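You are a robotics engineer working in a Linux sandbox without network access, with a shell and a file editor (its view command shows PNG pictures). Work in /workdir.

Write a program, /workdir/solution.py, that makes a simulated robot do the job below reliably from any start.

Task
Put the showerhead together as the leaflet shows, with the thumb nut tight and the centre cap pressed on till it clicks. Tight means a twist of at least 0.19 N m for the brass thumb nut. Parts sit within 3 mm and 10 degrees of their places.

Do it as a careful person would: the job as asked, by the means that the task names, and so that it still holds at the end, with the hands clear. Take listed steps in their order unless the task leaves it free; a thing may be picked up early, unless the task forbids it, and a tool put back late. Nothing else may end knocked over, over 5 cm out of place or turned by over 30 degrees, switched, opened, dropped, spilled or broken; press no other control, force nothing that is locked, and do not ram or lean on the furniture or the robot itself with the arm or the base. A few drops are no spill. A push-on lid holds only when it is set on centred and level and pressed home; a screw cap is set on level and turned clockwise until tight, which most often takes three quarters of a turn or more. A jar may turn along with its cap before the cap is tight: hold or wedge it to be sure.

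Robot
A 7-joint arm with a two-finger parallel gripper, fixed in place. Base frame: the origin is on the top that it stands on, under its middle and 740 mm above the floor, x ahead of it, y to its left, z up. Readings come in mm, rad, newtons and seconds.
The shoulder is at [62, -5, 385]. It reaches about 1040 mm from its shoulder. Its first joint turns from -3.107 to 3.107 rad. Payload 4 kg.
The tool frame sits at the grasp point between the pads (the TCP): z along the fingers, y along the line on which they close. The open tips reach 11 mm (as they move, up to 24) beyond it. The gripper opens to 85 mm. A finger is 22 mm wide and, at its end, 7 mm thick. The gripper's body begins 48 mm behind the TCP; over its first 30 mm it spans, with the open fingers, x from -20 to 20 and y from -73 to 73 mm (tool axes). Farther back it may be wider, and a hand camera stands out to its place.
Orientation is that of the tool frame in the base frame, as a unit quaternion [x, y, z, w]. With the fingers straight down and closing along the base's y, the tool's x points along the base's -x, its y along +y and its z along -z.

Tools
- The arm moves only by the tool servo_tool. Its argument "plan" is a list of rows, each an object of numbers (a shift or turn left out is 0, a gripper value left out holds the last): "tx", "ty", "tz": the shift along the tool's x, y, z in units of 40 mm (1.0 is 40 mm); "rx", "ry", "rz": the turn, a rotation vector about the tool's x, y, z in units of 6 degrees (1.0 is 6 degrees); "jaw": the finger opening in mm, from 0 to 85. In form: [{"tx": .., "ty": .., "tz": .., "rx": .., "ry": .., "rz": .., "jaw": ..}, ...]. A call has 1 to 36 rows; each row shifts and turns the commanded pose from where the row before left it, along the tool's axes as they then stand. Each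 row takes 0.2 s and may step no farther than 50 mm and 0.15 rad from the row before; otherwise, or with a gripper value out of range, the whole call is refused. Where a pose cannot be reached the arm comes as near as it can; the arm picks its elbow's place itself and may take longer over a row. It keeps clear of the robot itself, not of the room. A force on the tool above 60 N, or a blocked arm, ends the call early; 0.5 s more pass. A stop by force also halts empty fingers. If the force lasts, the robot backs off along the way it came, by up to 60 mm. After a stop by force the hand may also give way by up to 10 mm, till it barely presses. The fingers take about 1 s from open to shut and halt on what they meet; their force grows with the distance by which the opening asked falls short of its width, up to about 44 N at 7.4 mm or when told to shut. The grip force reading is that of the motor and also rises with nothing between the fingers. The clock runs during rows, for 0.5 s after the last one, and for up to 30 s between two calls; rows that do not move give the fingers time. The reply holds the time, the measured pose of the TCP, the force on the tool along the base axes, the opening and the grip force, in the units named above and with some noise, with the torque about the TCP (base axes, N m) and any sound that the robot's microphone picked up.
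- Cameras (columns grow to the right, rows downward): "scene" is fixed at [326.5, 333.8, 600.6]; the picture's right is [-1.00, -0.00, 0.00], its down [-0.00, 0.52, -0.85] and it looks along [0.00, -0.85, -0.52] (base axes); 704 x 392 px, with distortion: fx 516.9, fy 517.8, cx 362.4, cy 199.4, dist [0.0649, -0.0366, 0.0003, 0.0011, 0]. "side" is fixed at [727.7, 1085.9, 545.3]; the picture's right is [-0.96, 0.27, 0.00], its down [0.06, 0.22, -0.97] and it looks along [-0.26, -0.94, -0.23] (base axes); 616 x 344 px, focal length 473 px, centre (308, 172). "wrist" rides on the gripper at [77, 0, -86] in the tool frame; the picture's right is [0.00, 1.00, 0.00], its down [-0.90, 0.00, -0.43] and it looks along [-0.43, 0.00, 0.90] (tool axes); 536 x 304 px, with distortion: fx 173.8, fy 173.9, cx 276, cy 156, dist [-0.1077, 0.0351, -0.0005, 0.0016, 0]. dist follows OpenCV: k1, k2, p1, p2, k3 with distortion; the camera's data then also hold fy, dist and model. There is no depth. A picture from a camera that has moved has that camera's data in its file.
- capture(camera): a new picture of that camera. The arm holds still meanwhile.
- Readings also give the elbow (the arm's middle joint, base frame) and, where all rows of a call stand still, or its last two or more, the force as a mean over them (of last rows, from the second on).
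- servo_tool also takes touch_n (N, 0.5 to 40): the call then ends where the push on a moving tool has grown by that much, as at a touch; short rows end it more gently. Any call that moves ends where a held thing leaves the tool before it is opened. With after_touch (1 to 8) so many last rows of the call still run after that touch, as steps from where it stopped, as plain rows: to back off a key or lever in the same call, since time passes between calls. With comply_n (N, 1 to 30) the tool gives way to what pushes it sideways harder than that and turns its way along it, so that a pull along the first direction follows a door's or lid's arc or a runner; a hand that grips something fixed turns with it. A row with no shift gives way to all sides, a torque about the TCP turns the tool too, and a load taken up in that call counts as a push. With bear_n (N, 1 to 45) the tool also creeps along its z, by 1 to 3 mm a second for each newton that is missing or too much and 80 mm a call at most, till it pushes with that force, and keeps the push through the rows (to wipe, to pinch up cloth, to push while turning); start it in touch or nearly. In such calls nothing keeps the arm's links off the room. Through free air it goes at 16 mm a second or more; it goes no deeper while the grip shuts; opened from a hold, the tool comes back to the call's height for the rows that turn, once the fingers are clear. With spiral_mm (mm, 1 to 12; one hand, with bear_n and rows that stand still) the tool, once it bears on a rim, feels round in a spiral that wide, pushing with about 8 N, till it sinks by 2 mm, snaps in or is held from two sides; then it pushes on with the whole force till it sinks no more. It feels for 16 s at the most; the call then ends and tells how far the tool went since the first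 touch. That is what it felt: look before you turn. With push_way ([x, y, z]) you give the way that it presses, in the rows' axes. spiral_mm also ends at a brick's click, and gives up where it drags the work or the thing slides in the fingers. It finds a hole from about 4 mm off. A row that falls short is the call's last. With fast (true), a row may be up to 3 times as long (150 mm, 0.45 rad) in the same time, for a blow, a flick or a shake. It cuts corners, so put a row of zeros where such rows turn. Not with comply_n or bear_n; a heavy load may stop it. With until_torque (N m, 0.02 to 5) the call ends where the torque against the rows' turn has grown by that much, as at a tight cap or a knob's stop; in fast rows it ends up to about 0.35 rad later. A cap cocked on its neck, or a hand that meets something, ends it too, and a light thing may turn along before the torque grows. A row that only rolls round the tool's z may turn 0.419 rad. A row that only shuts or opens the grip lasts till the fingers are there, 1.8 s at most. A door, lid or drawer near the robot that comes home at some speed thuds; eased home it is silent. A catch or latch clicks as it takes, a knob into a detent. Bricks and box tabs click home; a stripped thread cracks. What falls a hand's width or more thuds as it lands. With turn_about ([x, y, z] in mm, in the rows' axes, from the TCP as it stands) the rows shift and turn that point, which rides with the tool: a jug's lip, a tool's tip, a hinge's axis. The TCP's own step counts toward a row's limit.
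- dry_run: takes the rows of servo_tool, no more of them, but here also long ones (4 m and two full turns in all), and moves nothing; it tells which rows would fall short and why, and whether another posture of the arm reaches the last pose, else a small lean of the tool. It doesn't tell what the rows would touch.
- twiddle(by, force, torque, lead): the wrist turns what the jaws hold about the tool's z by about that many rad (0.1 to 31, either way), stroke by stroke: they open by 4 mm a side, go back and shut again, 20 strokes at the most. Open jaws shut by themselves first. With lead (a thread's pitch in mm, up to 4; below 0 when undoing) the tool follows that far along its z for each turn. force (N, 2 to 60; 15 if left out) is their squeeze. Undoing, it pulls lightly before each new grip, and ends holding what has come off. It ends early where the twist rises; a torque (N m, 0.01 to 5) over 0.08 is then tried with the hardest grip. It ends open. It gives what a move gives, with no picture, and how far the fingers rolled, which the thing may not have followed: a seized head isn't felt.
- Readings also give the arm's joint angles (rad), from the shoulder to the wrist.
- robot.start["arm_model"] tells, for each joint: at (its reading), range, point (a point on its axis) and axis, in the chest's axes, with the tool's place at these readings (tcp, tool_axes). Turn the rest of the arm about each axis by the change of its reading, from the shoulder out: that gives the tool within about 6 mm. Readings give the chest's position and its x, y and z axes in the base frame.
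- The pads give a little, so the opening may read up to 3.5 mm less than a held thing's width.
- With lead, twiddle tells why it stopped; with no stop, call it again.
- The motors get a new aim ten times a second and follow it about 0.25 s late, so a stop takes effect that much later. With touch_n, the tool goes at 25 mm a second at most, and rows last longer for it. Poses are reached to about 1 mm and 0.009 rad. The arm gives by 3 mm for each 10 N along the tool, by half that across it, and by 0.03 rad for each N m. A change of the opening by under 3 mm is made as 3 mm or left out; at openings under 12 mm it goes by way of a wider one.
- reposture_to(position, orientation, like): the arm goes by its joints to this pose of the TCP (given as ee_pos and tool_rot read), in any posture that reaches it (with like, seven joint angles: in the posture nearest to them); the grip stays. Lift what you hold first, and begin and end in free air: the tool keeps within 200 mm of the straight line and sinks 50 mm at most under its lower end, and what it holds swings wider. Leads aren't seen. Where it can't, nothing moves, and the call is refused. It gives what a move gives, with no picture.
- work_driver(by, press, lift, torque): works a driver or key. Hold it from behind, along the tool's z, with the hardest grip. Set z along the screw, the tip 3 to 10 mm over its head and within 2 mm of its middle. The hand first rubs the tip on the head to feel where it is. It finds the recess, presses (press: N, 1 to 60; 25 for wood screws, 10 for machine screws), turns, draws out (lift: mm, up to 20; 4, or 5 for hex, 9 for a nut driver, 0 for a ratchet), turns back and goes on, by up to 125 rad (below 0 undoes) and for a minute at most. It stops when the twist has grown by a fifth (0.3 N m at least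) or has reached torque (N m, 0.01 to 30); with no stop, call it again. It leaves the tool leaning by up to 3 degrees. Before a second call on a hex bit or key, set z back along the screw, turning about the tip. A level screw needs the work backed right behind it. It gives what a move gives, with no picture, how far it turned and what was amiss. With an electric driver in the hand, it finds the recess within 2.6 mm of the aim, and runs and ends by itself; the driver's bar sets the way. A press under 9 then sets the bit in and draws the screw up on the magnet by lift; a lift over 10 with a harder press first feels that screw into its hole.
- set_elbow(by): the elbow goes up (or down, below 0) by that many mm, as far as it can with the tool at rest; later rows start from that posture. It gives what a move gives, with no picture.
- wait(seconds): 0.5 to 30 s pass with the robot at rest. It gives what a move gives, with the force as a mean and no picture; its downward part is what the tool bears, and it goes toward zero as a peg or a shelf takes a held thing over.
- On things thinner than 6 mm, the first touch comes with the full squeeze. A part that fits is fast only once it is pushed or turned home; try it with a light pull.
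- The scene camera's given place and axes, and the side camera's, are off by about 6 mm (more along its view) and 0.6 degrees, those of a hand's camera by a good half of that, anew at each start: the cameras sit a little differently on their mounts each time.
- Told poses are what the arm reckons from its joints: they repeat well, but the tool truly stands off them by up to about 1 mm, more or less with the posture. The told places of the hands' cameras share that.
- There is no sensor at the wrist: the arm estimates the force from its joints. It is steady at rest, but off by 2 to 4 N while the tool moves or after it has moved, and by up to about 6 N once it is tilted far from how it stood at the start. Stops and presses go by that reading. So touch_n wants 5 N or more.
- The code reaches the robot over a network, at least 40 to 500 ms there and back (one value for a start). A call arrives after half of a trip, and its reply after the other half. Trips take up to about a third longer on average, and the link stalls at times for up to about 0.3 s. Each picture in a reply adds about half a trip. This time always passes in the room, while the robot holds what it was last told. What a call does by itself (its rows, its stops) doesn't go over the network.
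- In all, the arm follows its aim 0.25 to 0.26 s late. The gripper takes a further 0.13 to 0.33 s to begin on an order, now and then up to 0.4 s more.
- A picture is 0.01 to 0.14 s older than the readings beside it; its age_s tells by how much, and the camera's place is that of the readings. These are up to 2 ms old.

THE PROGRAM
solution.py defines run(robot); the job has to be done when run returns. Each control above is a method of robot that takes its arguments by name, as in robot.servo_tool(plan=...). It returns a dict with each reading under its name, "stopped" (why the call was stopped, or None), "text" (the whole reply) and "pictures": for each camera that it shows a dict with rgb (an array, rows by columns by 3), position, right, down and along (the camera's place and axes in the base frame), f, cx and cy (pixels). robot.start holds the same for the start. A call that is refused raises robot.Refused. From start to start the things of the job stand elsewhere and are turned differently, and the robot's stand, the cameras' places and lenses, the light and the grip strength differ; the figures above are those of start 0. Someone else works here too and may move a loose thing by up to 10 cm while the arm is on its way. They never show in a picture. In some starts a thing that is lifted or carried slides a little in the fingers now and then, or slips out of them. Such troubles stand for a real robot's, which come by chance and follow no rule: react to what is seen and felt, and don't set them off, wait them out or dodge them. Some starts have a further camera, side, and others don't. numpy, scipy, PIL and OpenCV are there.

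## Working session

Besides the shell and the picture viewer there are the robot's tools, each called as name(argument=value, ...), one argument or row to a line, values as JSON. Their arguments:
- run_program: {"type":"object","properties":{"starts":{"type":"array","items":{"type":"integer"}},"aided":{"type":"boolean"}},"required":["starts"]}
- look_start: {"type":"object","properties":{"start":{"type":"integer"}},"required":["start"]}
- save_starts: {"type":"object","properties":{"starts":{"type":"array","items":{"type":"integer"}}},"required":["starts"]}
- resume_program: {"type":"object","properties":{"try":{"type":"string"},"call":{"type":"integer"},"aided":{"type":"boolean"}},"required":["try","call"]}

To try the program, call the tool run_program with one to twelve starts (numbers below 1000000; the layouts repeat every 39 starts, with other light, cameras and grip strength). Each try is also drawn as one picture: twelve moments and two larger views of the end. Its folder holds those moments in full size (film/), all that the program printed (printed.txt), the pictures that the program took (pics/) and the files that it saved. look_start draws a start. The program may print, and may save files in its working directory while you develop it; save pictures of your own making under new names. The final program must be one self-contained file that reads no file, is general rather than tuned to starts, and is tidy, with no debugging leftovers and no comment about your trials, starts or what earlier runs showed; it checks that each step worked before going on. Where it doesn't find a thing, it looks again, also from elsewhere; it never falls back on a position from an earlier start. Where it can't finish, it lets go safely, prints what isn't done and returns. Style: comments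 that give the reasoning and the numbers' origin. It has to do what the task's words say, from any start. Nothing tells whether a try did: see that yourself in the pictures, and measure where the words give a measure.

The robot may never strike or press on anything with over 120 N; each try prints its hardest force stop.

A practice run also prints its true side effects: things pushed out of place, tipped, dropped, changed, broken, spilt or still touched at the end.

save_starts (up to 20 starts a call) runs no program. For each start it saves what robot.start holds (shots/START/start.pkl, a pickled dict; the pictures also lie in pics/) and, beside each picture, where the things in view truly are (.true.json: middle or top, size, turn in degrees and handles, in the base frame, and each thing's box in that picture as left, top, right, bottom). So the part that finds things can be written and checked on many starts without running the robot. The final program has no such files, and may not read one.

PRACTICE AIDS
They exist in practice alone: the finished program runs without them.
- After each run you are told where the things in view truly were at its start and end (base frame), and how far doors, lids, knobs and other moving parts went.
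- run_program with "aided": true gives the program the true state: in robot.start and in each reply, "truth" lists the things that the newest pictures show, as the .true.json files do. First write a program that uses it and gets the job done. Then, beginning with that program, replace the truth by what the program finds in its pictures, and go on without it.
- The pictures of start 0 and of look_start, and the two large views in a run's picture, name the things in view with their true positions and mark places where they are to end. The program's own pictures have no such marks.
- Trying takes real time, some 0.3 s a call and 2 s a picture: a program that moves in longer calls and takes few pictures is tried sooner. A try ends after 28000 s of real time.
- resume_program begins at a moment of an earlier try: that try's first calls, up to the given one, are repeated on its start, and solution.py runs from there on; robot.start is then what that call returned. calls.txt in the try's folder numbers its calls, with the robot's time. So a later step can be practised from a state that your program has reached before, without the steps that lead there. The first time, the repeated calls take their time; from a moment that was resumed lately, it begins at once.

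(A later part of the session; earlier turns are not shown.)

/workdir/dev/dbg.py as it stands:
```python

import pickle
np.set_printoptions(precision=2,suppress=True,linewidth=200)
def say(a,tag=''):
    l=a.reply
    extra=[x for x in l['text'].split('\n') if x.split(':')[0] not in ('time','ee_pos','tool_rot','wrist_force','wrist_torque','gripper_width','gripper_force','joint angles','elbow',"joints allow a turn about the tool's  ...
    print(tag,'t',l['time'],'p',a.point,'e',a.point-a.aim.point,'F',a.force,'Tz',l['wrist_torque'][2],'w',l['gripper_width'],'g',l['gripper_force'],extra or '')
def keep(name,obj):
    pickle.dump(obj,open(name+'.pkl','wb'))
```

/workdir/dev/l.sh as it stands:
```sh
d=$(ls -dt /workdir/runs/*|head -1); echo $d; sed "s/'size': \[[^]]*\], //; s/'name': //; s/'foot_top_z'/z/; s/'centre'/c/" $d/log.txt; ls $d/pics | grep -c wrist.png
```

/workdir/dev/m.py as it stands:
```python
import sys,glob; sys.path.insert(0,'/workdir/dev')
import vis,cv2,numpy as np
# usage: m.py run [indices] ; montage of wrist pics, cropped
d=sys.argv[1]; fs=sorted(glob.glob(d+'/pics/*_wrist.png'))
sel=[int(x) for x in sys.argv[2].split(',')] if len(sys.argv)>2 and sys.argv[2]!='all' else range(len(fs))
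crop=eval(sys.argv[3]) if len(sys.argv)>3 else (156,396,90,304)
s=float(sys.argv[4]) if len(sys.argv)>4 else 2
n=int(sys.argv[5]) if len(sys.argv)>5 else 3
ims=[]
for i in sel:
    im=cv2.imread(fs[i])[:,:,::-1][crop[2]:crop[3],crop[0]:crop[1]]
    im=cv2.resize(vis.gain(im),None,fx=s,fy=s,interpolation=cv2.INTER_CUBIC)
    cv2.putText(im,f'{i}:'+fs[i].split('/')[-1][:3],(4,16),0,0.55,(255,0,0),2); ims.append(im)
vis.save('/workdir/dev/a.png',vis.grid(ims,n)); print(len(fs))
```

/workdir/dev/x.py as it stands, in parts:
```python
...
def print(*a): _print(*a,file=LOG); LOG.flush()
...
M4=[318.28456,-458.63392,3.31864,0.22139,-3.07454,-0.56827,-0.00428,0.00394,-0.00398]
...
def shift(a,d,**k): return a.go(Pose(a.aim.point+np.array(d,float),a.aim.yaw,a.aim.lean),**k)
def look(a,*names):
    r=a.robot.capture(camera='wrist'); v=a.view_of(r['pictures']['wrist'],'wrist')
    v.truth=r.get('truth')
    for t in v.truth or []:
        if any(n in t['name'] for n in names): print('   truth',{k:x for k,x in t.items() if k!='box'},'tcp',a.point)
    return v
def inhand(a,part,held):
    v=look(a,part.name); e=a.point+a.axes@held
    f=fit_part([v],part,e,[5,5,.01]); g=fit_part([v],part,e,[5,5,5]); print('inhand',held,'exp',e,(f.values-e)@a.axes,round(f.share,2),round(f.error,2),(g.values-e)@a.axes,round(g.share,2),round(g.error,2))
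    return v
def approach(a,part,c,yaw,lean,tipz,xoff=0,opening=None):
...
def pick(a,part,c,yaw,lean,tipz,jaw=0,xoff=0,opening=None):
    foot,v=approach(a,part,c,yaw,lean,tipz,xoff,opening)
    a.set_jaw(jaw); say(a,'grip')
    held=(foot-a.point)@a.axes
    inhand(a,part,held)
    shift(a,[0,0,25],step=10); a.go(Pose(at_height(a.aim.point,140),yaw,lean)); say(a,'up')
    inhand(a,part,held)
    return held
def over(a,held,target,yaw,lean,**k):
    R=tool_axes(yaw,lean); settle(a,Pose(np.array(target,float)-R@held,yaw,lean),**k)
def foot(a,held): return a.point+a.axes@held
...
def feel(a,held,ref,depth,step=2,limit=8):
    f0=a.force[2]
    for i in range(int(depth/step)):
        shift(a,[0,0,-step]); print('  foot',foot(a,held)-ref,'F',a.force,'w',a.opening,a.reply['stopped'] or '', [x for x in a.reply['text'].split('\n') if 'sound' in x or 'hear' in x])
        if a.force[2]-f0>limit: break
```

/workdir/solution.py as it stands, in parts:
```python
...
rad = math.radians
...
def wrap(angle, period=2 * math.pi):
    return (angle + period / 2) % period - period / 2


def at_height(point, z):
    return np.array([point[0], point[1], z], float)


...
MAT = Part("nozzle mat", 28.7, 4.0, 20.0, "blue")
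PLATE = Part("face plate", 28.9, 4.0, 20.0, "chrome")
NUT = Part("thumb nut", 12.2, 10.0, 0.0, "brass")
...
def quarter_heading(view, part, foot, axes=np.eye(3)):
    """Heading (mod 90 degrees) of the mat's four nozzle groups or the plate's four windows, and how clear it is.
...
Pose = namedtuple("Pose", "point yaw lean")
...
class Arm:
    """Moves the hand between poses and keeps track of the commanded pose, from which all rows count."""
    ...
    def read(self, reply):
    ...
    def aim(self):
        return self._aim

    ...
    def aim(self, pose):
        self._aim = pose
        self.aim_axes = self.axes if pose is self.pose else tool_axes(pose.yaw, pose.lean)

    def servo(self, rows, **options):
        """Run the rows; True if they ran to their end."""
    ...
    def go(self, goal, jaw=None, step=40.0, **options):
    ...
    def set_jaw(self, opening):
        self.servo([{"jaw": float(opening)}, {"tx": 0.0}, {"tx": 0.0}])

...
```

```bash
cd /workdir; sh dev/l.sh; python3 dev/m.py $(ls -dt runs/*|head -1) all "(186,366,110,270)" 1.5 6
```

```text
/workdir/runs/012_start4
   truth {'black seal', c: [358.0, -602.0, 20.0], 'yaw': 120.0, 'tilt': 0, z: [16.0, 24.0]} tcp [ 319.4 -536.   130.3]
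top Fit(values=array([ 357.18, -600.75,   16.  ]), share=0.9695121951219512, error=0.2936586946302079)
down t 55.5 p [ 357.  -600.7   60.2] e [ 0.28  0.01 -0.23] F [ 1.8 -0.5 -0.9] Tz 0.12 w 22.4 g 0.1 
in t 58.8 p [ 357.4 -600.8   40.8] e [ 0.98 -0.05 -0.22] F [ 1.1  0.5 -0.3] Tz 0.09 w 22.4 g 0.1 
grip t 61.3 p [ 356.8 -600.7   41. ] e [ 0.38  0.05 -0.02] F [1.32 0.42 0.07] Tz 0.05 w 37.2 g 0.1 
   truth {'black seal', c: [357.0, -601.0, 20.0], 'yaw': 121.0, 'tilt': 0, z: [16.0, 24.0]} tcp [ 356.8 -600.7   41. ]
up t 64.4 p [ 356.7 -601.6  140.6] e [ 0.28 -0.85  0.6 ] F [2.2 0.2 0.3] Tz 0.12 w 37.2 g 0.1 
   truth {'black seal', c: [357.0, -601.0, 119.0], 'yaw': 121.0, 'tilt': 0, z: [115.0, 123.0]} tcp [ 356.7 -601.6  140.6]
inhand [ 0.33 -0.13 25.  ] exp [ 357.09 -601.72  115.6 ] [-1.07 -0.46  0.01] 0.62 0.45 [-2.19 -0.68  2.29] 0.72 0.36
over t 72.4 p [ 319.  -458.2  135. ] e [0.69 0.09 0.54] F [ 0.9 -0.7 -1.3] Tz 0.14 w 37.2 g 0.0 
   truth {'black seal', c: [319.0, -458.0, 114.0], 'yaw': 11.0, 'tilt': 1, z: [109.0, 118.0]} tcp [ 319.  -458.2  135. ]
inhand [ 0.33 -0.13 25.  ] exp [ 318.73 -458.23  109.99] [-0.48  1.02  0.01] 0.6 0.41 [-1.44  1.03  2.36] 0.66 0.37
over t 76.5 p [ 318.4 -458.7   71.5] e [ 0.07 -0.09  1.29] F [1.4 1.3 0. ] Tz 0.19 w 37.2 g 0.1 
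   truth {'black seal', c: [319.0, -459.0, 50.0], 'yaw': 11.0, 'tilt': 1, z: [46.0, 54.0]} tcp [ 318.4 -458.7   71.5]
inhand [ 0.33 -0.13 25.  ] exp [ 318.13 -458.73   46.49] [-0.41  0.88  0.01] 0.48 0.39 [-1.63  0.92  2.73] 0.47 0.37
  foot [ 0.05 -0.1  43.69] F [1.8 1.1 0.7] w 37.2  []
  foot [ 0.15 -0.1  41.79] F [1.6 0.8 0.8] w 37.2  []
  foot [-0.05 -0.3  39.69] F [ 1.6 -0.1  1.5] w 37.2  []
  foot [-0.25 -0.2  37.69] F [1.6 0.2 1.9] w 37.2  []
  foot [-0.05 -0.65 37.49] F [1.7 0.2 3.8] w 37.7  []
  foot [-0.  -0.9 37.2] F [1.1 0.8 7.8] w 37.7  []
   truth {'black seal', c: [319.0, -459.0, 41.0], 'yaw': 11.0, 'tilt': 0, z: [37.0, 46.0]} tcp [ 318.6 -459.5   62.2]
inhand [ 0.33 -0.13 25.  ] exp [ 318.28 -459.54   37.2 ] [-0.24  1.11  0.01] 0.19 0.81 [-1.13  1.41  1.45] 0.26 0.35
open t 85.3 p [ 318.6 -459.5   63.9] e [ 0.27 -0.89  5.69] F [ 0.27  2.35 10.03] Tz 0.04 w 22.0 g 1.3 
   truth {'black seal', c: [319.0, -459.0, 39.0], 'yaw': 11.0, 'tilt': 0, z: [35.0, 43.0]} tcp [ 318.6 -459.5   63.9]
   truth {'black seal', c: [319.0, -459.0, 39.0], 'yaw': 11.0, 'tilt': 0, z: [35.0, 43.0]} tcp [ 318.1 -458.8   72.6]
  foot [ 0.24 -0.35 49.91] F [ 1.   2.4 -1.1] w 48.9  []
  foot [ 0.14 -0.45 47.61] F [ 1.5  2.8 -0.2] w 48.9  []
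  foot [ 0.34 -0.35 45.61] F [ 1.8  2.4 -0.3] w 48.9  []
  foot [ 0.34 -0.45 43.61] F [ 2.5  1.7 -0.9] w 48.9  []
  foot [ 0.24 -0.55 42.71] F [1.4 1.9 1.2] w 48.9  []
  foot [ 0.24 -0.65 42.61] F [0.7 3.  4.8] w 48.9  []
  foot [ 0.4  -1.02 43.01] F [0.4 2.6 8.7] w 46.8  []
  foot [ 0.46 -1.06 43.01] F [-0.3  3.6 11.3] w 46.3  []
   truth {'black seal', c: [319.0, -459.0, 39.0], 'yaw': 11.0, 'tilt': 0, z: [35.0, 43.0]} tcp [ 318.7 -459.7   64.3]
   truth {'black seal', c: [319.0, -459.0, 39.0], 'yaw': 11.0, 'tilt': 0, z: [35.0, 43.0]} tcp [ 318.2 -458.6   93. ]
   truth {'orange rotor', c: [489.0, -548.0, 5.0], 'yaw': 133.0, 'tilt': 0, z: [0.0, 10.0]} tcp [ 450.7 -482.3  130. ]
top Fit(values=array([ 488.62, -546.64,    0.  ]), share=1.0, error=0.21657792460665573)
down t 112.2 p [ 488.9 -546.5   24.2] e [ 0.67 -0.71  0.18] F [ 1.7 -0.4 -0.5] Tz 0.1 w 60.8 g 0.0 
grip t 114.7 p [ 488.9 -546.4   24.3] e [ 0.67 -0.61  0.28] F [ 1.63 -0.25 -0.36] Tz 0.1 w 40.7 g 17.0 
   truth {'orange rotor', c: [489.0, -547.0, 5.0], 'yaw': 133.0, 'tilt': 0, z: [0.0, 10.0]} tcp [ 488.9 -546.4   24.3]
inhand [ 0.08  0.19 24.3 ] exp [ 488.62 -546.64    0.  ] [-0.08 -0.7  -0.  ] 0.88 0.42 [-1.26 -0.58  1.79] 0.93 0.16
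up t 117.8 p [ 489.1 -545.4  140. ] e [0.87 0.39 0.  ] F [-0.4 -0.9 -1.3] Tz 0.22 w 40.7 g 16.6 
   truth {'orange rotor', c: [490.0, -547.0, 121.0], 'yaw': 133.0, 'tilt': 0, z: [116.0, 126.0]} tcp [ 489.1 -545.4  140. ]
inhand [ 0.08  0.19 24.3 ] exp [ 488.78 -545.62  115.7 ] [ 0.09 -1.   -0.01] 0.79 0.39 [-0.99 -0.93  1.82] 0.98 0.12
over t 124.0 p [ 317.4 -458.7  123.2] e [ 0.08 -0.96 -0.38] F [ 0.1 -0.9 -1.1] Tz 0.12 w 40.7 g 17.2 
   truth {'orange rotor', c: [318.0, -460.0, 104.0], 'yaw': 134.0, 'tilt': 0, z: [99.0, 109.0]} tcp [ 317.4 -458.7  123.2]
inhand [ 0.08  0.19 24.3 ] exp [ 317.19 -458.92   98.9 ] [ 0.16 -0.98 -0.  ] 0.84 0.25 [-0.74 -0.98  1.44] 0.91 0.16
over t 126.4 p [ 318.5 -458.5   94.3] e [ 0.09 -0.03 -0.  ] F [ 0.8 -0.9  0.3] Tz 0.24 w 40.7 g 17.1 
  foot [-0.1  -0.19 67.7 ] F [ 1.  -1.   0.1] w 40.7  []
  foot [-0.16 -0.01 66.6 ] F [ 0.8 -1.1  0. ] w 40.7  []
  foot [-0.3  -0.39 63.7 ] F [ 1.  -1.1 -0.6] w 40.7  []
  foot [-0.3  -0.09 61.8 ] F [ 0.7 -0.9 -0.7] w 40.7  []
  foot [-0.2  -0.19 59.7 ] F [ 0.8 -1.4 -1.1] w 40.7  []
  foot [-0.3  -0.29 57.5 ] F [ 0.7 -0.7 -0.5] w 40.7  []
  foot [-0.3   0.11 56.3 ] F [ 0.7 -0.8  0. ] w 40.7  []
  foot [-0.2   0.01 54.1 ] F [ 1.4  0.1 -0.1] w 40.7  []
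  foot [-0.3  -0.19 52.  ] F [1.4 0.8 0.1] w 40.7  []
  foot [-0.26 -0.31 50.3 ] F [ 1.2  0.1 -0.1] w 40.7  []
  foot [-0.2  -0.19 50.3 ] F [0.5 1.2 3.6] w 40.7  []
  foot [-0.1  -0.19 50.3 ] F [-0.1  2.5  7.5] w 40.7  []
  foot [-0.08 -0.35 50.3 ] F [-0.9  3.8 11.3] w 40.7  []
   truth {'orange rotor', c: [319.0, -460.0, 55.0], 'yaw': 134.0, 'tilt': 0, z: [50.0, 60.0]} tcp [ 318.4 -458.7   74.6]
inhand [ 0.08  0.19 24.3 ] exp [ 318.2  -458.99   50.3 ] [-0.13 -0.54 -0.  ] 0.58 0.16 [-1.13 -0.62  1.85] 0.75 0.11
open t 141.5 p [ 318.3 -458.6   74.6] e [-0.11 -0.13  6.3 ] F [ 1.15 -0.04 -0.45] Tz 0.28 w 55.2 g 0.2 
   truth {'orange rotor', c: [319.0, -460.0, 55.0], 'yaw': 134.0, 'tilt': 0, z: [50.0, 60.0]} tcp [ 318.3 -458.6   74.6]
   truth {'orange rotor', c: [319.0, -460.0, 55.0], 'yaw': 134.0, 'tilt': 0, z: [50.0, 60.0]} tcp [ 318.6 -458.9  139. ]
   truth {'white spray chamber', c: [388.0, -352.0, 11.0], 'yaw': 114.0, 'tilt': 0, z: [0.0, 21.0]} tcp [ 349.1 -285.8  130.5]
top Fit(values=array([ 388.03, -350.79,    0.  ]), share=1.0, error=0.06627355500178063)
down t 153.3 p [ 388.1 -350.6   29.7] e [0.07 0.19 0.31] F [ 0.6 -0.1  0.1] Tz 0.22 w 76.0 g 0.1 
grip t 155.2 p [ 388.1 -351.1   30. ] e [ 0.07 -0.31  0.61] F [ 1.31 -0.81 -0.09] Tz 0.1 w 57.5 g 21.1 
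   truth {'white spray chamber', c: [389.0, -351.0, 11.0], 'yaw': 114.0, 'tilt': 0, z: [0.0, 21.0]} tcp [ 388.1 -351.1   30. ]
inhand [-0.46 -0.01 30.  ] exp [ 388.03 -350.79    0.  ] [ 0.57 -0.6   0.01] 0.89 0.21 [-0.09 -0.59  0.79] 0.94 0.14
up t 158.4 p [ 388.3 -350.5  141. ] e [0.27 0.29 1.  ] F [ 1.5 -0.6 -1.6] Tz 0.07 w 57.5 g 21.0 
   truth {'white spray chamber', c: [389.0, -351.0, 121.0], 'yaw': 114.0, 'tilt': 0, z: [111.0, 132.0]} tcp [ 388.3 -350.5  141. ]
inhand [-0.46 -0.01 30.  ] exp [ 388.23 -350.19  111.  ] [ 0.74 -0.48  0.01] 0.72 0.39 [ 0.2  -0.41  0.87] 0.75 0.22
over t 164.2 p [ 319.4 -458.6  129.5] e [ 0.71 -0.26  0.15] F [ 0.9  0.3 -0.5] Tz 0.18 w 57.5 g 20.8 
   truth {'white spray chamber', c: [320.0, -459.0, 110.0], 'yaw': 114.0, 'tilt': 0, z: [100.0, 121.0]} tcp [ 319.4 -458.6  129.5]
inhand [-0.46 -0.01 30.  ] exp [ 319.33 -458.29   99.5 ] [ 0.28 -0.3   0.  ] 0.68 0.24 [ 0.16 -0.31  0.19] 0.67 0.2
over t 170.9 p [ 318.9 -458.3   91.2] e [ 0.45 -0.28  0.25] F [ 0.9 -1.   0.2] Tz 0.23 w 57.5 g 21.5 
  foot [ 0.65  0.24 60.  ] F [ 0.8 -0.8  0.5] w 57.5  []
  foot [ 0.45  0.34 57.7 ] F [ 1.3 -0.8  0.5] w 57.5  []
  foot [ 0.55  0.44 55.5 ] F [ 1.3 -0.7  0.2] w 57.5  []
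  foot [ 0.73  0.43 53.1 ] F [ 0.9 -1.2  0.2] w 57.5  []
  foot [ 0.55  0.14 52.  ] F [-0.4 -1.7  1.3] w 57.5  []
  foot [ 0.13  0.43 49.4 ] F [-0.3 -2.  -0.8] w 57.5  []
  foot [ 0.25  0.14 47.7 ] F [ 0.  -1.3 -0.8] w 57.5  []
  foot [ 0.05  0.14 45.4 ] F [ 0.2 -1.4 -1.2] w 57.5  []
  foot [ 0.03  0.23 43.2 ] F [-0.1 -1.9 -1.4] w 57.5  []
  foot [ 0.13 -0.07 42.8 ] F [-2.3 -1.5  0.2] w 57.5  []
  foot [ 0.13 -0.07 42.8 ] F [-3.5  0.4  5. ] w 57.5  []
  foot [ 0.13 -0.07 42.8 ] F [-4.2  1.7  8.9] w 57.5  []
   truth {'white spray chamber', c: [319.0, -459.0, 54.0], 'yaw': 114.0, 'tilt': 0, z: [43.0, 64.0]} tcp [ 318.5 -459.1   72.8]
inhand [-0.46 -0.01 30.  ] exp [ 318.41 -458.71   42.8 ] [ 0.61 -0.53  0.  ] 0.64 0.2 [ 0.58 -0.53  0.05] 0.64 0.2
open t 185.0 p [ 318.5 -458.9   72.8] e [ 0.05 -0.88  5.85] F [-0.01 -1.25 -1.12] Tz 0.18 w 70.0 g 0.0 
   truth {'white spray chamber', c: [319.0, -459.0, 54.0], 'yaw': 114.0, 'tilt': 0, z: [43.0, 64.0]} tcp [ 318.5 -458.9   72.8]
   truth {'white spray chamber', c: [319.0, -459.0, 54.0], 'yaw': 114.0, 'tilt': 0, z: [43.0, 64.0]} tcp [ 318.2 -458.6  137.9]
24
24
```

View /workdir/dev/a.png

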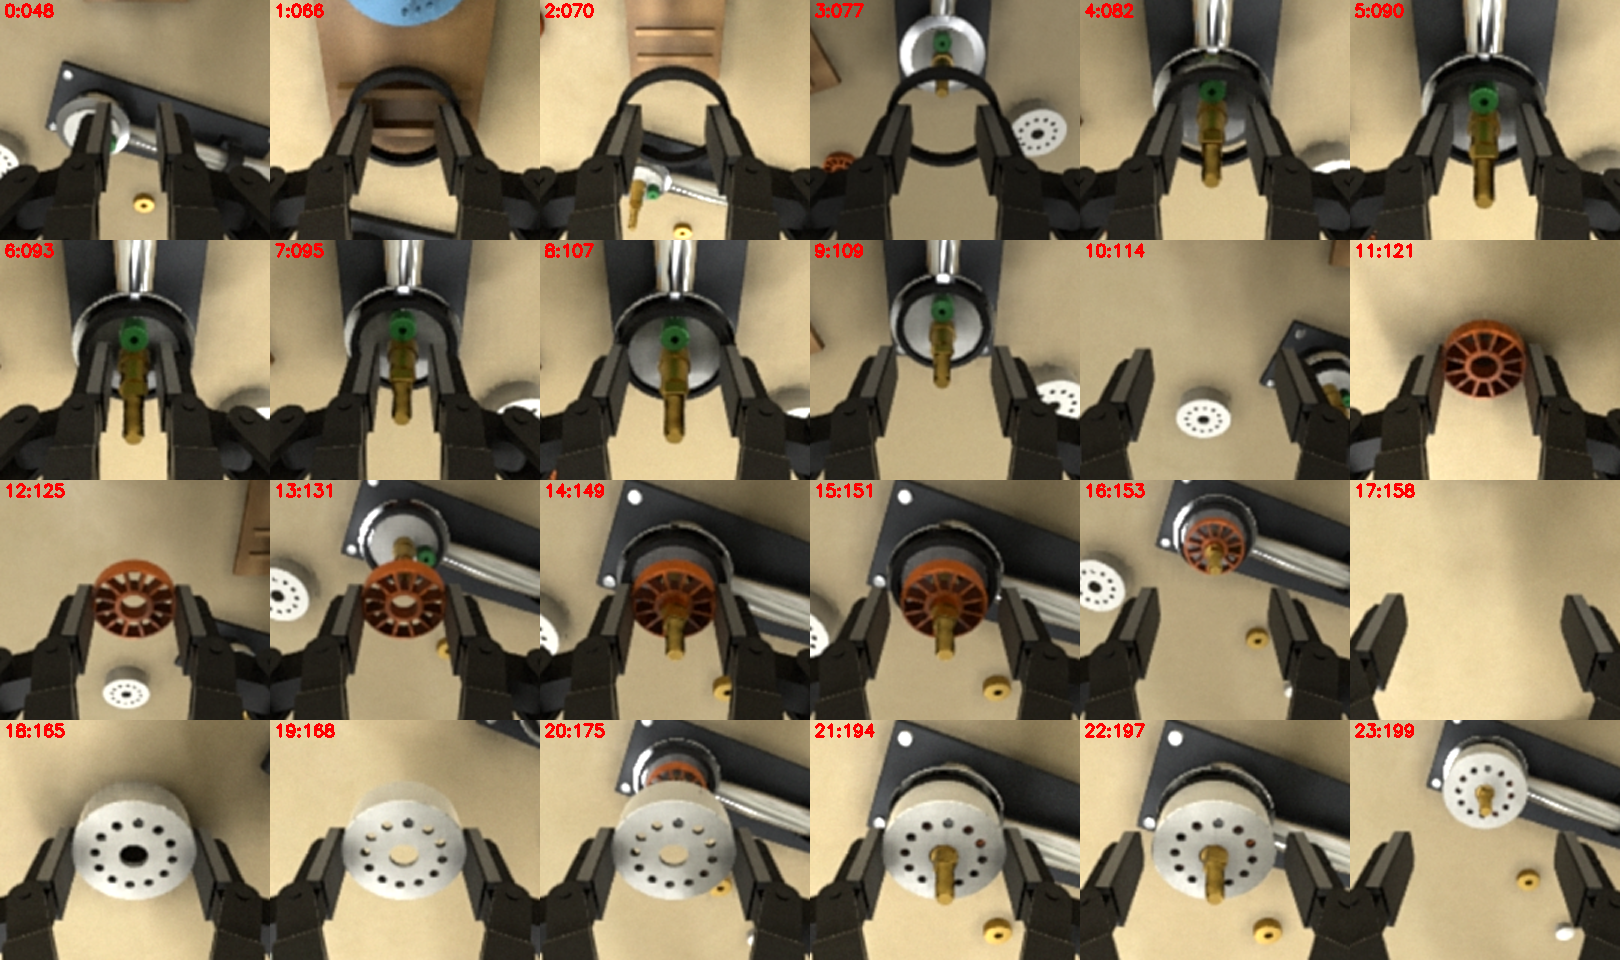

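```bash
cd /workdir; tail -2 runs/012_start4/calls.txt; cat > dev/e7.py <<'E'
def run(robot):
    a=Arm(robot); a.mount=np.array(M4[3:]); B=np.array([*M4[:2],0]); by=M4[2]
    for part,c,tz,lean in ((MAT,(397,-669),0.5,rad(12)),(PLATE,(436,-737),0.5,rad(25))):
        y=rad(-62)
        c,v=approach(a,part,c,y,lean,tz,opening=70)
        q,clear=quarter_heading(v,part,c); print('heading',math.degrees(q),clear)
        a.set_jaw(2*part.radius-5); say(a,'grip'); held=(c-a.point)@a.axes; inhand(a,part,held)
        shift(a,[0,0,25],step=5); a.go(Pose(at_height(a.aim.point,140),y,lean)); say(a,'up'); v=inhand(a,part,held)
        print('q in hand',quarter_heading(v,part,foot(a,held)))
        y2=y+wrap(by-q,rad(90)); print('y2',math.degrees(y2))
        over(a,held,at_height(B,100),y2,lean); say(a,'over'); inhand(a,part,held); print(a.reply['joint angles'])
        over(a,held,at_height(B,92),y2,lean,step=6,touch_n=8); say(a,'over')
        feel(a,held,B,40,limit=8); inhand(a,part,held)
        a.set_jaw(2*part.radius+12); say(a,'open'); look(a,part.name)
        shift(a,[0,0,70],step=15); look(a,part.name)
E
cat src/p*.py dev/dbg.py dev/x.py dev/e7.py > solution.py
```

```text
168 187.2 s servo_tool
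169 187.4 s capture
```

resume_program(
  try="runs/012_start4",
  call=168,
  aided=true,
)

```text
start 4: the program ran to its end; ended at 288 s after 94 calls; force stops 0; side effects: none; picture: runs/013_start4/film.png
truly, at the start (base frame, mm): green flow limiter middle [293.0, -359.0, 10.0], turned -73.0 degrees; black seal middle [358.0, -602.0, 20.0], turned 120.0 degrees; orange rotor middle [489.0, -548.0, 5.0], turned 133.0 degrees; white spray chamber middle [388.0, -352.0, 11.0], turned 114.0 degrees; blue nozzle mat middle [397.0, -669.0, 25.0], turned 140.0 degrees; chrome face plate middle [436.0, -737.0, 22.0], turned 105.0 degrees; brass thumb nut middle [208.0, -365.0, 5.0], turned 54.0 degrees; white centre cap middle [114.0, -313.0, 7.0], turned 27.0 degrees; leaflet middle [35.0, -691.0, 133.0], turned 131.0 degrees
truly, at the end (base frame, mm): black seal middle [319.0, -459.0, 39.0], turned 11.0 degrees; white spray chamber middle [319.0, -459.0, 53.0], turned 114.0 degrees; blue nozzle mat middle [318.0, -459.0, 68.0], turned 98.0 degrees; chrome face plate middle [318.0, -459.0, 70.0], turned 101.0 degrees; brass thumb nut middle [208.0, -365.0, 5.0], turned 54.0 degrees; white centre cap middle [114.0, -313.0, 7.0], turned 27.0 degrees; oak peg board middle [397.0, -669.0, 13.0], turned 120.0 degrees; leaflet middle [35.0, -691.0, 133.0], turned 131.0 degrees
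```

```bash
cd /workdir; sh dev/l.sh; python3 dev/m.py $(ls -dt runs/*|head -1) all "(186,366,110,270)" 1.5 6
```

```text
/workdir/runs/013_start4
   truth {'blue nozzle mat', c: [397.0, -669.0, 25.0], 'yaw': 140.0, 'tilt': 0, z: [20.0, 29.0]} tcp [ 370.5 -618.4  130.7]
top Fit(values=array([ 396.45, -668.3 ,   20.  ]), share=1.0, error=0.12588320981398612)
down t 200.1 p [ 394.5 -664.7   39.8] e [ 0.79 -0.1   0.61] F [1.4 0.4 1.6] Tz 0.26 w 70.0 g 0.0 
heading -36.94945248230941 0.8636612420597879
grip t 202.4 p [ 394.7 -664.5   39.8] e [0.99 0.1  0.61] F [1.41 0.48 1.57] Tz 0.26 w 57.5 g 17.2 
   truth {'blue nozzle mat', c: [397.0, -669.0, 25.0], 'yaw': 140.0, 'tilt': 1, z: [20.0, 30.0]} tcp [ 394.7 -664.5   39.8]
inhand [-0.09  0.19 20.24] exp [ 396.45 -668.3    20.  ] [ 0.36 -0.63  0.08] 1.0 0.18 [ 0.1  -0.69  0.41] 1.0 0.11
up t 205.7 p [ 394.1 -664.   140.6] e [0.39 0.6  0.6 ] F [ 0.2 -1.5  0. ] Tz 0.15 w 57.5 g 17.6 
   truth {'blue nozzle mat', c: [397.0, -668.0, 126.0], 'yaw': 140.0, 'tilt': 1, z: [120.0, 131.0]} tcp [ 394.1 -664.   140.6]
inhand [-0.09  0.19 20.24] exp [ 395.89 -667.74  120.79] [ 0.7  -1.1   0.15] 0.97 0.26 [ 0.19 -1.2   0.99] 1.0 0.13
q in hand (0.7821812625562813, np.float64(0.5608308136744693))
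y2 -104.90648179439506
over t 212.2 p [ 318.8 -454.6  119.3] e [-0.56  0.27 -0.31] F [ 2.7  0.9 -0.4] Tz 0.1 w 57.5 g 16.6 
   truth {'blue nozzle mat', c: [318.0, -459.0, 104.0], 'yaw': 97.0, 'tilt': 1, z: [99.0, 109.0]} tcp [ 318.8 -454.6  119.3]
inhand [-0.09  0.19 20.24] exp [ 317.63 -458.56   99.49] [-0.32 -0.44 -0.07] 1.0 0.32 [-0.93 -0.55  0.74] 0.95 0.14
[-0.976, 0.794, -0.021, 1.742, 0.372, 0.497, -1.182]
over t 217.6 p [ 319.  -455.8  112.4] e [ 0.04 -0.61  0.39] F [ 2.1  1.8 -0.3] Tz 0.15 w 57.5 g 16.8 
  foot [-0.69 -0.95 90.2 ] F [1.9 1.3 0. ] w 57.5  []
  foot [-0.65 -0.52 87.49] F [1.4 1.9 1.3] w 57.5  []
  foot [-0.69 -0.75 85.8 ] F [1.5 1.7 1.3] w 57.5  []
  foot [-0.75 -0.92 83.79] F [0.5 1.9 0.4] w 57.5  []
  foot [-0.39 -0.85 81.1 ] F [0.2 1.4 0.4] w 57.5  []
  foot [-0.45 -0.72 80.19] F [0.3 1.  0.9] w 57.5  []
  foot [-0.55 -0.82 77.89] F [0.6 0.7 0.9] w 57.5  []
  foot [-0.81 -0.71 75.49] F [1.2 1.2 0.6] w 57.5  []
  foot [-0.65 -0.62 73.49] F [1.2 1.5 1. ] w 57.5  []
  foot [-0.59 -0.95 71.4 ] F [0.5 1.8 0.5] w 57.5  []
  foot [-0.59 -1.05 69.6 ] F [0.1 1.7 1.2] w 57.5  []
  foot [-0.59 -0.95 69.4 ] F [-0.5  2.7  4.6] w 57.5  []
  foot [-0.41 -0.51 65.79] F [1.  3.4 1.3] w 57.5  []
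  foot [-0.71 -0.51 64.29] F [1.6 2.9 2.4] w 57.5  []
  foot [-0.64 -0.54 64.2 ] F [1.3 3.4 5.2] w 57.5  []
  foot [-0.67 -0.56 64.1 ] F [0.6 4.7 9.1] w 57.5  []
   truth {'blue nozzle mat', c: [318.0, -460.0, 69.0], 'yaw': 97.0, 'tilt': 1, z: [64.0, 74.0]} tcp [ 318.9 -455.2   83.9]
inhand [-0.09  0.19 20.24] exp [ 317.61 -459.2    64.1 ] [-0.2  -0.33 -0.04] 1.0 0.35 [-0.9  -0.39  0.86] 0.95 0.1
open t 235.6 p [ 318.9 -455.    83.9] e [-0.06  0.19  3.89] F [1.67 2.08 1.03] Tz 0.14 w 69.6 g 0.0 
   truth {'blue nozzle mat', c: [318.0, -460.0, 68.0], 'yaw': 97.0, 'tilt': 0, z: [64.0, 73.0]} tcp [ 318.9 -455.    83.9]
   truth {'blue nozzle mat', c: [318.0, -460.0, 68.0], 'yaw': 97.0, 'tilt': 0, z: [64.0, 73.0]} tcp [ 318.4 -455.6  149.5]
   truth {'chrome face plate', c: [436.0, -736.0, 22.0], 'yaw': 105.0, 'tilt': 0, z: [20.0, 24.0]} tcp [ 421.2 -707.2  130.1]
top Fit(values=array([ 435.42, -735.84,   20.  ]), share=0.8765432098765432, error=0.11665852859109505)
down t 253.2 p [ 431.3 -728.5   37.8] e [-0.43  0.94  0.07] F [0.5 0.2 1. ] Tz 0.17 w 69.6 g 0.0 
heading 15.05168035154329 0.7577963037779216
grip t 255.2 p [ 431.4 -729.4   38.1] e [-0.33  0.04  0.37] F [1.13 0.1  0.5 ] Tz 0.12 w 57.3 g 17.3 
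   truth {'chrome face plate', c: [436.0, -737.0, 22.0], 'yaw': 105.0, 'tilt': 0, z: [20.0, 24.0]} tcp [ 431.4 -729.4   38.1]
inhand [-0.81 -0.53 19.6 ] exp [ 435.42 -735.84   20.  ] [0.14 0.28 0.07] 0.67 0.19 [-0.1   0.21  0.49] 0.66 0.12
up t 258.5 p [ 431.6 -728.6  139.4] e [-0.13  0.84 -0.6 ] F [ 1.3 -0.1  1.2] Tz 0.0 w 57.3 g 17.5 
   truth {'chrome face plate', c: [436.0, -736.0, 124.0], 'yaw': 105.0, 'tilt': 0, z: [122.0, 126.0]} tcp [ 431.6 -728.6  139.4]
inhand [-0.81 -0.53 19.6 ] exp [ 435.65 -735.    121.29] [0.33 0.69 0.15] 0.62 0.16 [0.4  0.71 0.02] 0.62 0.15
q in hand (0.27518093942609406, np.float64(0.4147334342568433))
y2 -66.90761462824777
over t 265.3 p [ 314.6 -452.6  118.3] e [-0.03 -0.15  0.56] F [-0.4 -1.1  1.4] Tz 0.19 w 57.3 g 16.9 
   truth {'chrome face plate', c: [318.0, -460.0, 102.0], 'yaw': 100.0, 'tilt': 1, z: [100.0, 105.0]} tcp [ 314.6 -452.6  118.3]
inhand [-0.81 -0.53 19.6 ] exp [ 318.03 -459.34  100.19] [ 1.97 -1.87  0.91] 0.41 0.52 [-0.87 -0.18  4.29] 0.57 0.57
[-0.89, 0.744, 0.188, 2.063, 0.574, -0.105, -0.745]
over t 267.0 p [ 315.  -452.   110.7] e [ 0.16 -0.1   0.59] F [ 0.4 -1.4  1.6] Tz 0.23 w 57.3 g 17.4 
  foot [-0.08  0.32 89.77] F [ 0.1 -1.2  1.8] w 57.3  []
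  foot [-0.28  0.42 87.57] F [ 0.6 -0.7  1.6] w 57.3  []
  foot [-0.08  0.42 85.57] F [ 0.4 -0.5  0.8] w 57.3  []
  foot [-0.25  0.3  84.99] F [ 0.7 -0.6  0.7] w 57.3  []
  foot [ 0.15  0.3  82.69] F [ 1.3 -0.4  0.4] w 57.3  []
  foot [-0.05  0.2  80.49] F [1.6 0.  0.2] w 57.3  []
  foot [-0.08  0.32 78.07] F [1.9 0.7 0.5] w 57.3  []
  foot [ 0.05  0.2  77.19] F [1.9 0.5 0. ] w 57.3  []
  foot [ 0.02  0.42 74.47] F [ 1.6  0.3 -0.5] w 57.3  []
  foot [-0.05  0.2  72.59] F [ 1.   0.  -0.7] w 57.3  []
  foot [ 0.05  0.1  70.89] F [ 0.6 -0.3 -0.8] w 57.3  []
  foot [-0.05  0.1  68.69] F [ 1.4 -1.1  0.1] w 57.3  []
  foot [-0.04  0.05 68.31] F [ 1.  -0.4  3.3] w 57.3  []
  foot [ 0.06 -0.15 68.01] F [0.5 0.5 5.8] w 57.3  []
  foot [-0.01 -0.28 67.72] F [-0.3  1.5  9.6] w 57.3  []
  foot [ 0.17 -0.31 67.23] F [-0.9  2.4 13.2] w 57.3  []
   truth {'chrome face plate', c: [318.0, -459.0, 70.0], 'yaw': 101.0, 'tilt': 0, z: [68.0, 72.0]} tcp [ 315.  -452.1   85.3]
inhand [-0.81 -0.53 19.6 ] exp [ 318.45 -458.94   67.23] [2.13 0.94 1.01] 0.58 0.28 [ 0.7  -0.51  2.81] 0.48 0.63
open t 285.1 p [ 314.8 -452.    85.4] e [-0.04 -0.1   7.29] F [ 1.3  -1.23  0.09] Tz 0.11 w 70.4 g 0.0 
   truth {'chrome face plate', c: [318.0, -459.0, 70.0], 'yaw': 101.0, 'tilt': 0, z: [68.0, 72.0]} tcp [ 314.8 -452.    85.4]
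   truth {'chrome face plate', c: [318.0, -459.0, 70.0], 'yaw': 101.0, 'tilt': 0, z: [68.0, 72.0]} tcp [ 314.8 -451.7  149.4]
14
14
```

View /workdir/dev/a.png

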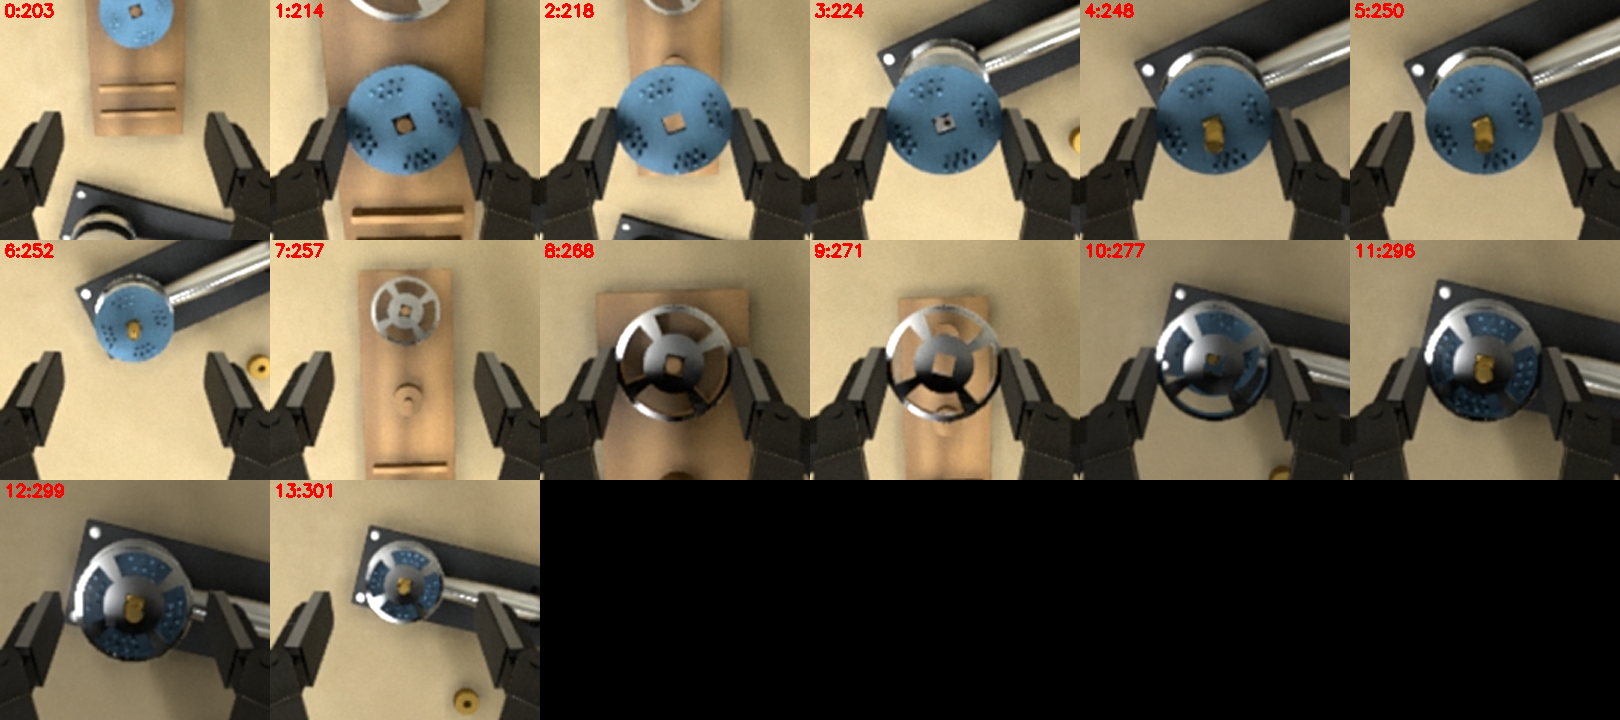

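```bash
cd /workdir; tail -2 runs/013_start4/calls.txt; cat > dev/e7.py <<'E'
def run(robot):
    a=Arm(robot); a.mount=np.array(M4[3:]); B=np.array([*M4[:2],0]); by=M4[2]
    y=rad(-62)
    held=pick(a,NUT,(208,-365),y,0,3,jaw=15)
    over(a,held,at_height(B,100),y,0); say(a,'over'); inhand(a,NUT,held); print(a.reply['joint angles'])
    over(a,held,at_height(B,92),y,0,step=6,touch_n=8); say(a,'over')
    feel(a,held,B,30,limit=4); inhand(a,NUT,held)
    for i in range(3):
        a.read(robot.twiddle(by=2*math.pi,force=15,lead=1.0)); a.aim=a.pose; say(a,'tw'); print(a.reply['text']); print(foot(a,held)-B); look(a,'nut')
E
cat src/p*.py dev/dbg.py dev/x.py dev/e7.py > solution.py
```

```text
261 287.3 s servo_tool
262 287.6 s capture
```

resume_program(
  try="runs/013_start4",
  call=261,
  aided=true,
)

```text
start 4: the program ran to its end; ended at 415 s after 41 calls; force stops 0; side effects: none; picture: runs/014_start4/film.png
truly, at the start (base frame, mm): green flow limiter middle [293.0, -359.0, 10.0], turned -73.0 degrees; black seal middle [358.0, -602.0, 20.0], turned 120.0 degrees; orange rotor middle [489.0, -548.0, 5.0], turned 133.0 degrees; white spray chamber middle [388.0, -352.0, 11.0], turned 114.0 degrees; blue nozzle mat middle [397.0, -669.0, 25.0], turned 140.0 degrees; chrome face plate middle [436.0, -737.0, 22.0], turned 105.0 degrees; brass thumb nut middle [208.0, -365.0, 5.0], turned 54.0 degrees; white centre cap middle [114.0, -313.0, 7.0], turned 27.0 degrees; leaflet middle [35.0, -691.0, 133.0], turned 131.0 degrees
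truly, at the end (base frame, mm): black seal middle [319.0, -459.0, 39.0], turned 11.0 degrees; white spray chamber middle [319.0, -459.0, 53.0], turned 114.0 degrees; blue nozzle mat middle [318.0, -459.0, 68.0], turned 98.0 degrees; chrome face plate middle [318.0, -459.0, 70.0], turned 101.0 degrees; brass thumb nut middle [318.0, -459.0, 81.0], turned 53.0 degrees; white centre cap middle [114.0, -313.0, 7.0], turned 27.0 degrees; oak peg board middle [397.0, -669.0, 13.0], turned 120.0 degrees; leaflet middle [35.0, -691.0, 133.0], turned 131.0 degrees
```

```bash
cd /workdir; sh dev/l.sh; python3 dev/m.py $(ls -dt runs/*|head -1) all "(186,366,110,270)" 2 4
```

```text
/workdir/runs/014_start4
   truth {'brass thumb nut', c: [208.0, -365.0, 5.0], 'yaw': 54.0, 'tilt': 0, z: [0.0, 10.0]} tcp [ 173.  -296.1  130. ]
top Fit(values=array([ 207.95, -363.95,   -0.  ]), share=1.0, error=0.1274371601382907)
down t 300.4 p [ 207.3 -363.3   26.6] e [-0.03  0.79 -0.37] F [ 0.5 -0.9 -0.5] Tz 0.24 w 42.4 g 0.0 
grip t 302.3 p [ 207.4 -363.3   26.8] e [ 0.07  0.79 -0.17] F [ 0.43 -0.96 -0.23] Tz 0.27 w 26.0 g 35.8 
   truth {'brass thumb nut', c: [209.0, -365.0, 5.0], 'yaw': 54.0, 'tilt': 0, z: [0.0, 10.0]} tcp [ 207.4 -363.3   26.8]
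inhand [ 0.71 -0.18 26.8 ] exp [ 207.95 -363.95   -0.  ] [ 0.67 -0.61  0.  ] 0.71 0.45 [-1.98 -0.48  3.33] 0.97 0.21
up t 305.7 p [ 207.9 -363.2  139.9] e [ 0.57  0.89 -0.1 ] F [ 0.5 -0.1 -0.5] Tz 0.11 w 26.0 g 36.0 
   truth {'brass thumb nut', c: [209.0, -365.0, 118.0], 'yaw': 54.0, 'tilt': 0, z: [113.0, 123.0]} tcp [ 207.9 -363.2  139.9]
inhand [ 0.71 -0.18 26.8 ] exp [ 208.45 -363.85  113.1 ] [-0.27 -1.67 -0.  ] 0.53 0.47 [-4.15 -0.61  6.07] 0.88 0.32
over t 311.5 p [ 317.2 -457.9  127.2] e [-0.01  0.64 -0.34] F [ 1.4 -1.2  0.4] Tz 0.19 w 26.0 g 35.6 
   truth {'brass thumb nut', c: [318.0, -459.0, 105.0], 'yaw': 54.0, 'tilt': 0, z: [100.0, 110.0]} tcp [ 317.2 -457.9  127.2]
inhand [ 0.71 -0.18 26.8 ] exp [ 317.75 -458.55  100.4 ] [ 0.49 -1.24  0.  ] 0.65 0.29 [-2.11 -0.91  3.16] 0.9 0.12
[-1.312, 0.888, -0.431, 1.553, 0.468, 0.801, -0.391]
over t 314.1 p [ 318.1 -458.2  119.4] e [ 0.55  0.76 -0.21] F [-0.6  0.2  0.6] Tz 0.2 w 26.0 g 35.9 
  foot [-0.13 -0.01 90.6 ] F [-0.4  0.   1.1] w 26.0  []
  foot [ 0.27 -0.01 88.3 ] F [-0.2  0.8  1.6] w 26.0  []
  foot [ 0.17 -0.21 86.3 ] F [-0.2  0.4  1.4] w 26.0  []
  foot [ 0.07 -0.51 84.9 ] F [-0.5  0.9  1. ] w 26.0  []
  foot [ 0.27 -0.71 82.1 ] F [0.5 0.4 0.4] w 26.0  []
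  foot [ 0.07 -0.61 80.5 ] F [ 0.6  0.7 -0.1] w 26.0  []
  foot [-0.13 -0.21 79.1 ] F [-0.1  1.8  1.9] w 26.0  []
  foot [-0.23 -0.21 79.1 ] F [-0.4  2.4  4.4] w 26.0  []
  foot [-0.13 -0.21 79.1 ] F [-1.1  3.6  8.2] w 26.0  []
   truth {'brass thumb nut', c: [318.0, -459.0, 84.0], 'yaw': 54.0, 'tilt': 0, z: [79.0, 89.0]} tcp [ 317.6 -458.2  105.9]
inhand [ 0.71 -0.18 26.8 ] exp [ 318.15 -458.85   79.1 ] [ 1.13 -0.04  0.01] 0.77 0.3 [-0.3   0.    1.85] 0.87 0.19
tw t 346.6 p [ 318.4 -459.9  105.3] e [0. 0. 0.] F [ 1.98  0.27 -1.41] Tz 0.13 w 38.8 g 0.2 ['fingers rolled: 6.283', 'strokes: 3']
time: 346.6
ee_pos: [318.4, -459.9, 105.3]
tool_rot: [0.515, 0.857, 0.0, 0.001]
wrist_force: [1.9, 0.5, -1.7]
mean force: [1.98, 0.27, -1.41]
wrist_torque: [-0.06, 0.44, 0.13]
gripper_width: 38.8
gripper_force: 0.2
joint angles: [-0.644, 0.984, 0.735, 1.58, -0.798, 0.899, -2.548]
elbow: [337.9, -216.9, 614.1]
chest position: [0.0, -0.0, 384.7]
chest axes: [[1.0, 0.0, 0.0], [0.0, 1.0, 0.0], [0.0, 0.0, 1.0]]
fingers rolled: 6.283
strokes: 3
[-0.33 -0.75 78.49]
   truth {'brass thumb nut', c: [318.0, -459.0, 83.0], 'yaw': 54.0, 'tilt': 0, z: [78.0, 88.0]} tcp [ 318.4 -459.9  105.3]
tw t 380.4 p [ 317.8 -459.1  104.8] e [0. 0. 0.] F [ 2.9  -0.51 -1.1 ] Tz -0.04 w 38.8 g 0.0 ['fingers rolled: 6.283', 'strokes: 3']
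time: 380.4
ee_pos: [317.8, -459.1, 104.8]
tool_rot: [0.516, 0.857, -0.001, 0.0]
wrist_force: [2.8, -0.5, -1.1]
mean force: [2.9, -0.51, -1.1]
wrist_torque: [0.11, 0.58, -0.04]
gripper_width: 38.8
gripper_force: 0.0
joint angles: [-0.59, 1.025, 0.843, 1.585, -0.895, 0.956, -2.485]
elbow: [357.1, -207.0, 598.9]
chest position: [0.0, -0.0, 384.7]
chest axes: [[1.0, 0.0, 0.0], [0.0, 1.0, 0.0], [0.0, 0.0, 1.0]]
fingers rolled: 6.283
strokes: 3
[-1.    0.03 78.  ]
   truth {'brass thumb nut', c: [318.0, -459.0, 82.0], 'yaw': 53.0, 'tilt': 0, z: [77.0, 87.0]} tcp [ 317.8 -459.1  104.8]
tw t 414.1 p [ 318.  -459.2  103.8] e [0. 0. 0.] F [ 2.58 -0.92 -0.13] Tz 0.1 w 38.4 g 0.1 ['fingers rolled: 6.283', 'strokes: 3']
time: 414.1
ee_pos: [318.0, -459.2, 103.8]
tool_rot: [0.516, 0.856, -0.002, 0.002]
wrist_force: [2.5, -0.9, -0.1]
mean force: [2.58, -0.92, -0.13]
wrist_torque: [0.1, 0.47, 0.1]
gripper_width: 38.4
gripper_force: 0.1
joint angles: [-0.576, 1.035, 0.869, 1.592, -0.923, 0.963, -2.468]
elbow: [361.2, -205.3, 595.1]
chest position: [0.0, -0.0, 384.7]
chest axes: [[1.0, 0.0, 0.0], [0.0, 1.0, 0.0], [0.0, 0.0, 1.0]]
fingers rolled: 6.283
strokes: 3
[-0.74 -0.17 76.99]
   truth {'brass thumb nut', c: [318.0, -459.0, 81.0], 'yaw': 53.0, 'tilt': 0, z: [76.0, 86.0]} tcp [ 318.  -459.2  103.8]
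8
8
```

View /workdir/dev/a.png

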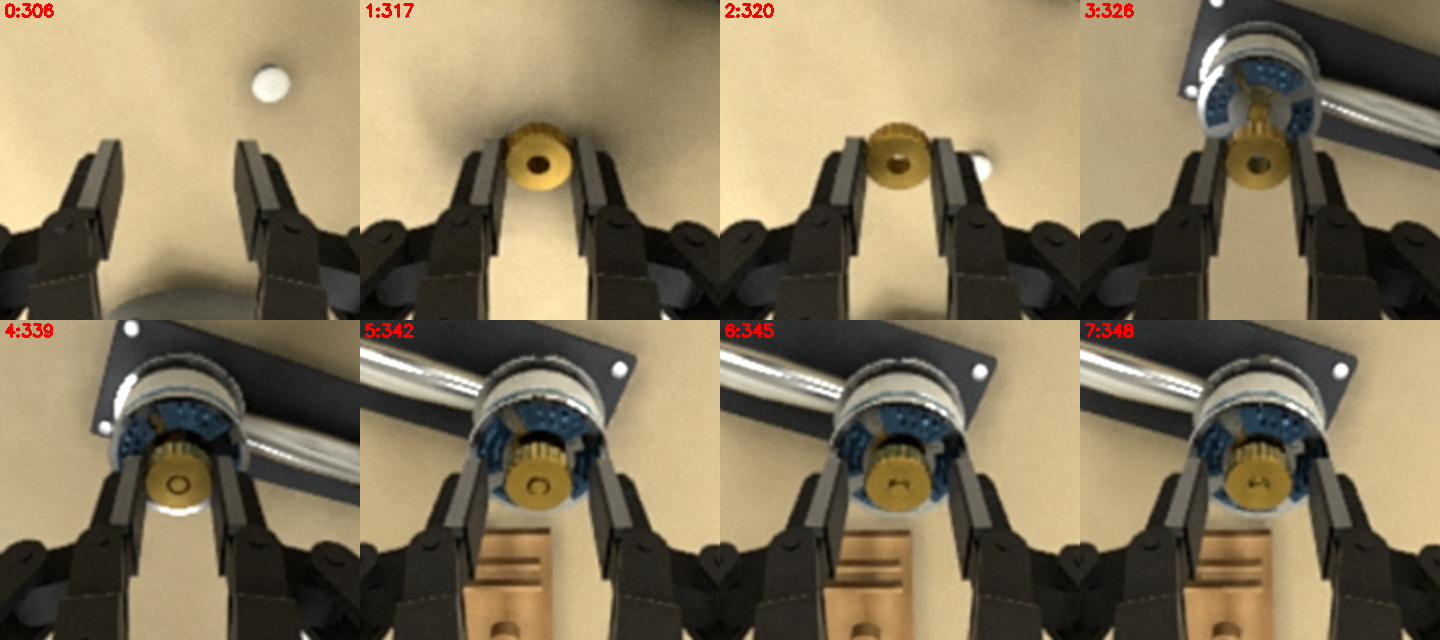

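```bash
cd /workdir; tail -2 runs/014_start4/calls.txt; cat > dev/e7.py <<'E'
def run(robot):
    a=Arm(robot); a.mount=np.array(M4[3:]); B=np.array([*M4[:2],0]); by=M4[2]
    for i in range(3):
        a.read(robot.twiddle(by=31,force=15,lead=1.0,torque=0.28)); a.aim=a.pose; say(a,'tw'); print(a.reply); look(a,'nut','plate','mat','chamber','seal')
        if a.reply['fingers rolled']<30: break
    a.set_jaw(0); say(a,'grip')
    a.servo([{'rz':0.25}]*24,until_torque=0.25); say(a,'turn'); print(a.reply['text']); look(a,'nut')
    a.set_jaw(38); say(a,'open')
E
cat src/p*.py dev/dbg.py dev/x.py dev/e7.py > solution.py
```

```text
301 414.1 s twiddle
302 414.4 s capture
```

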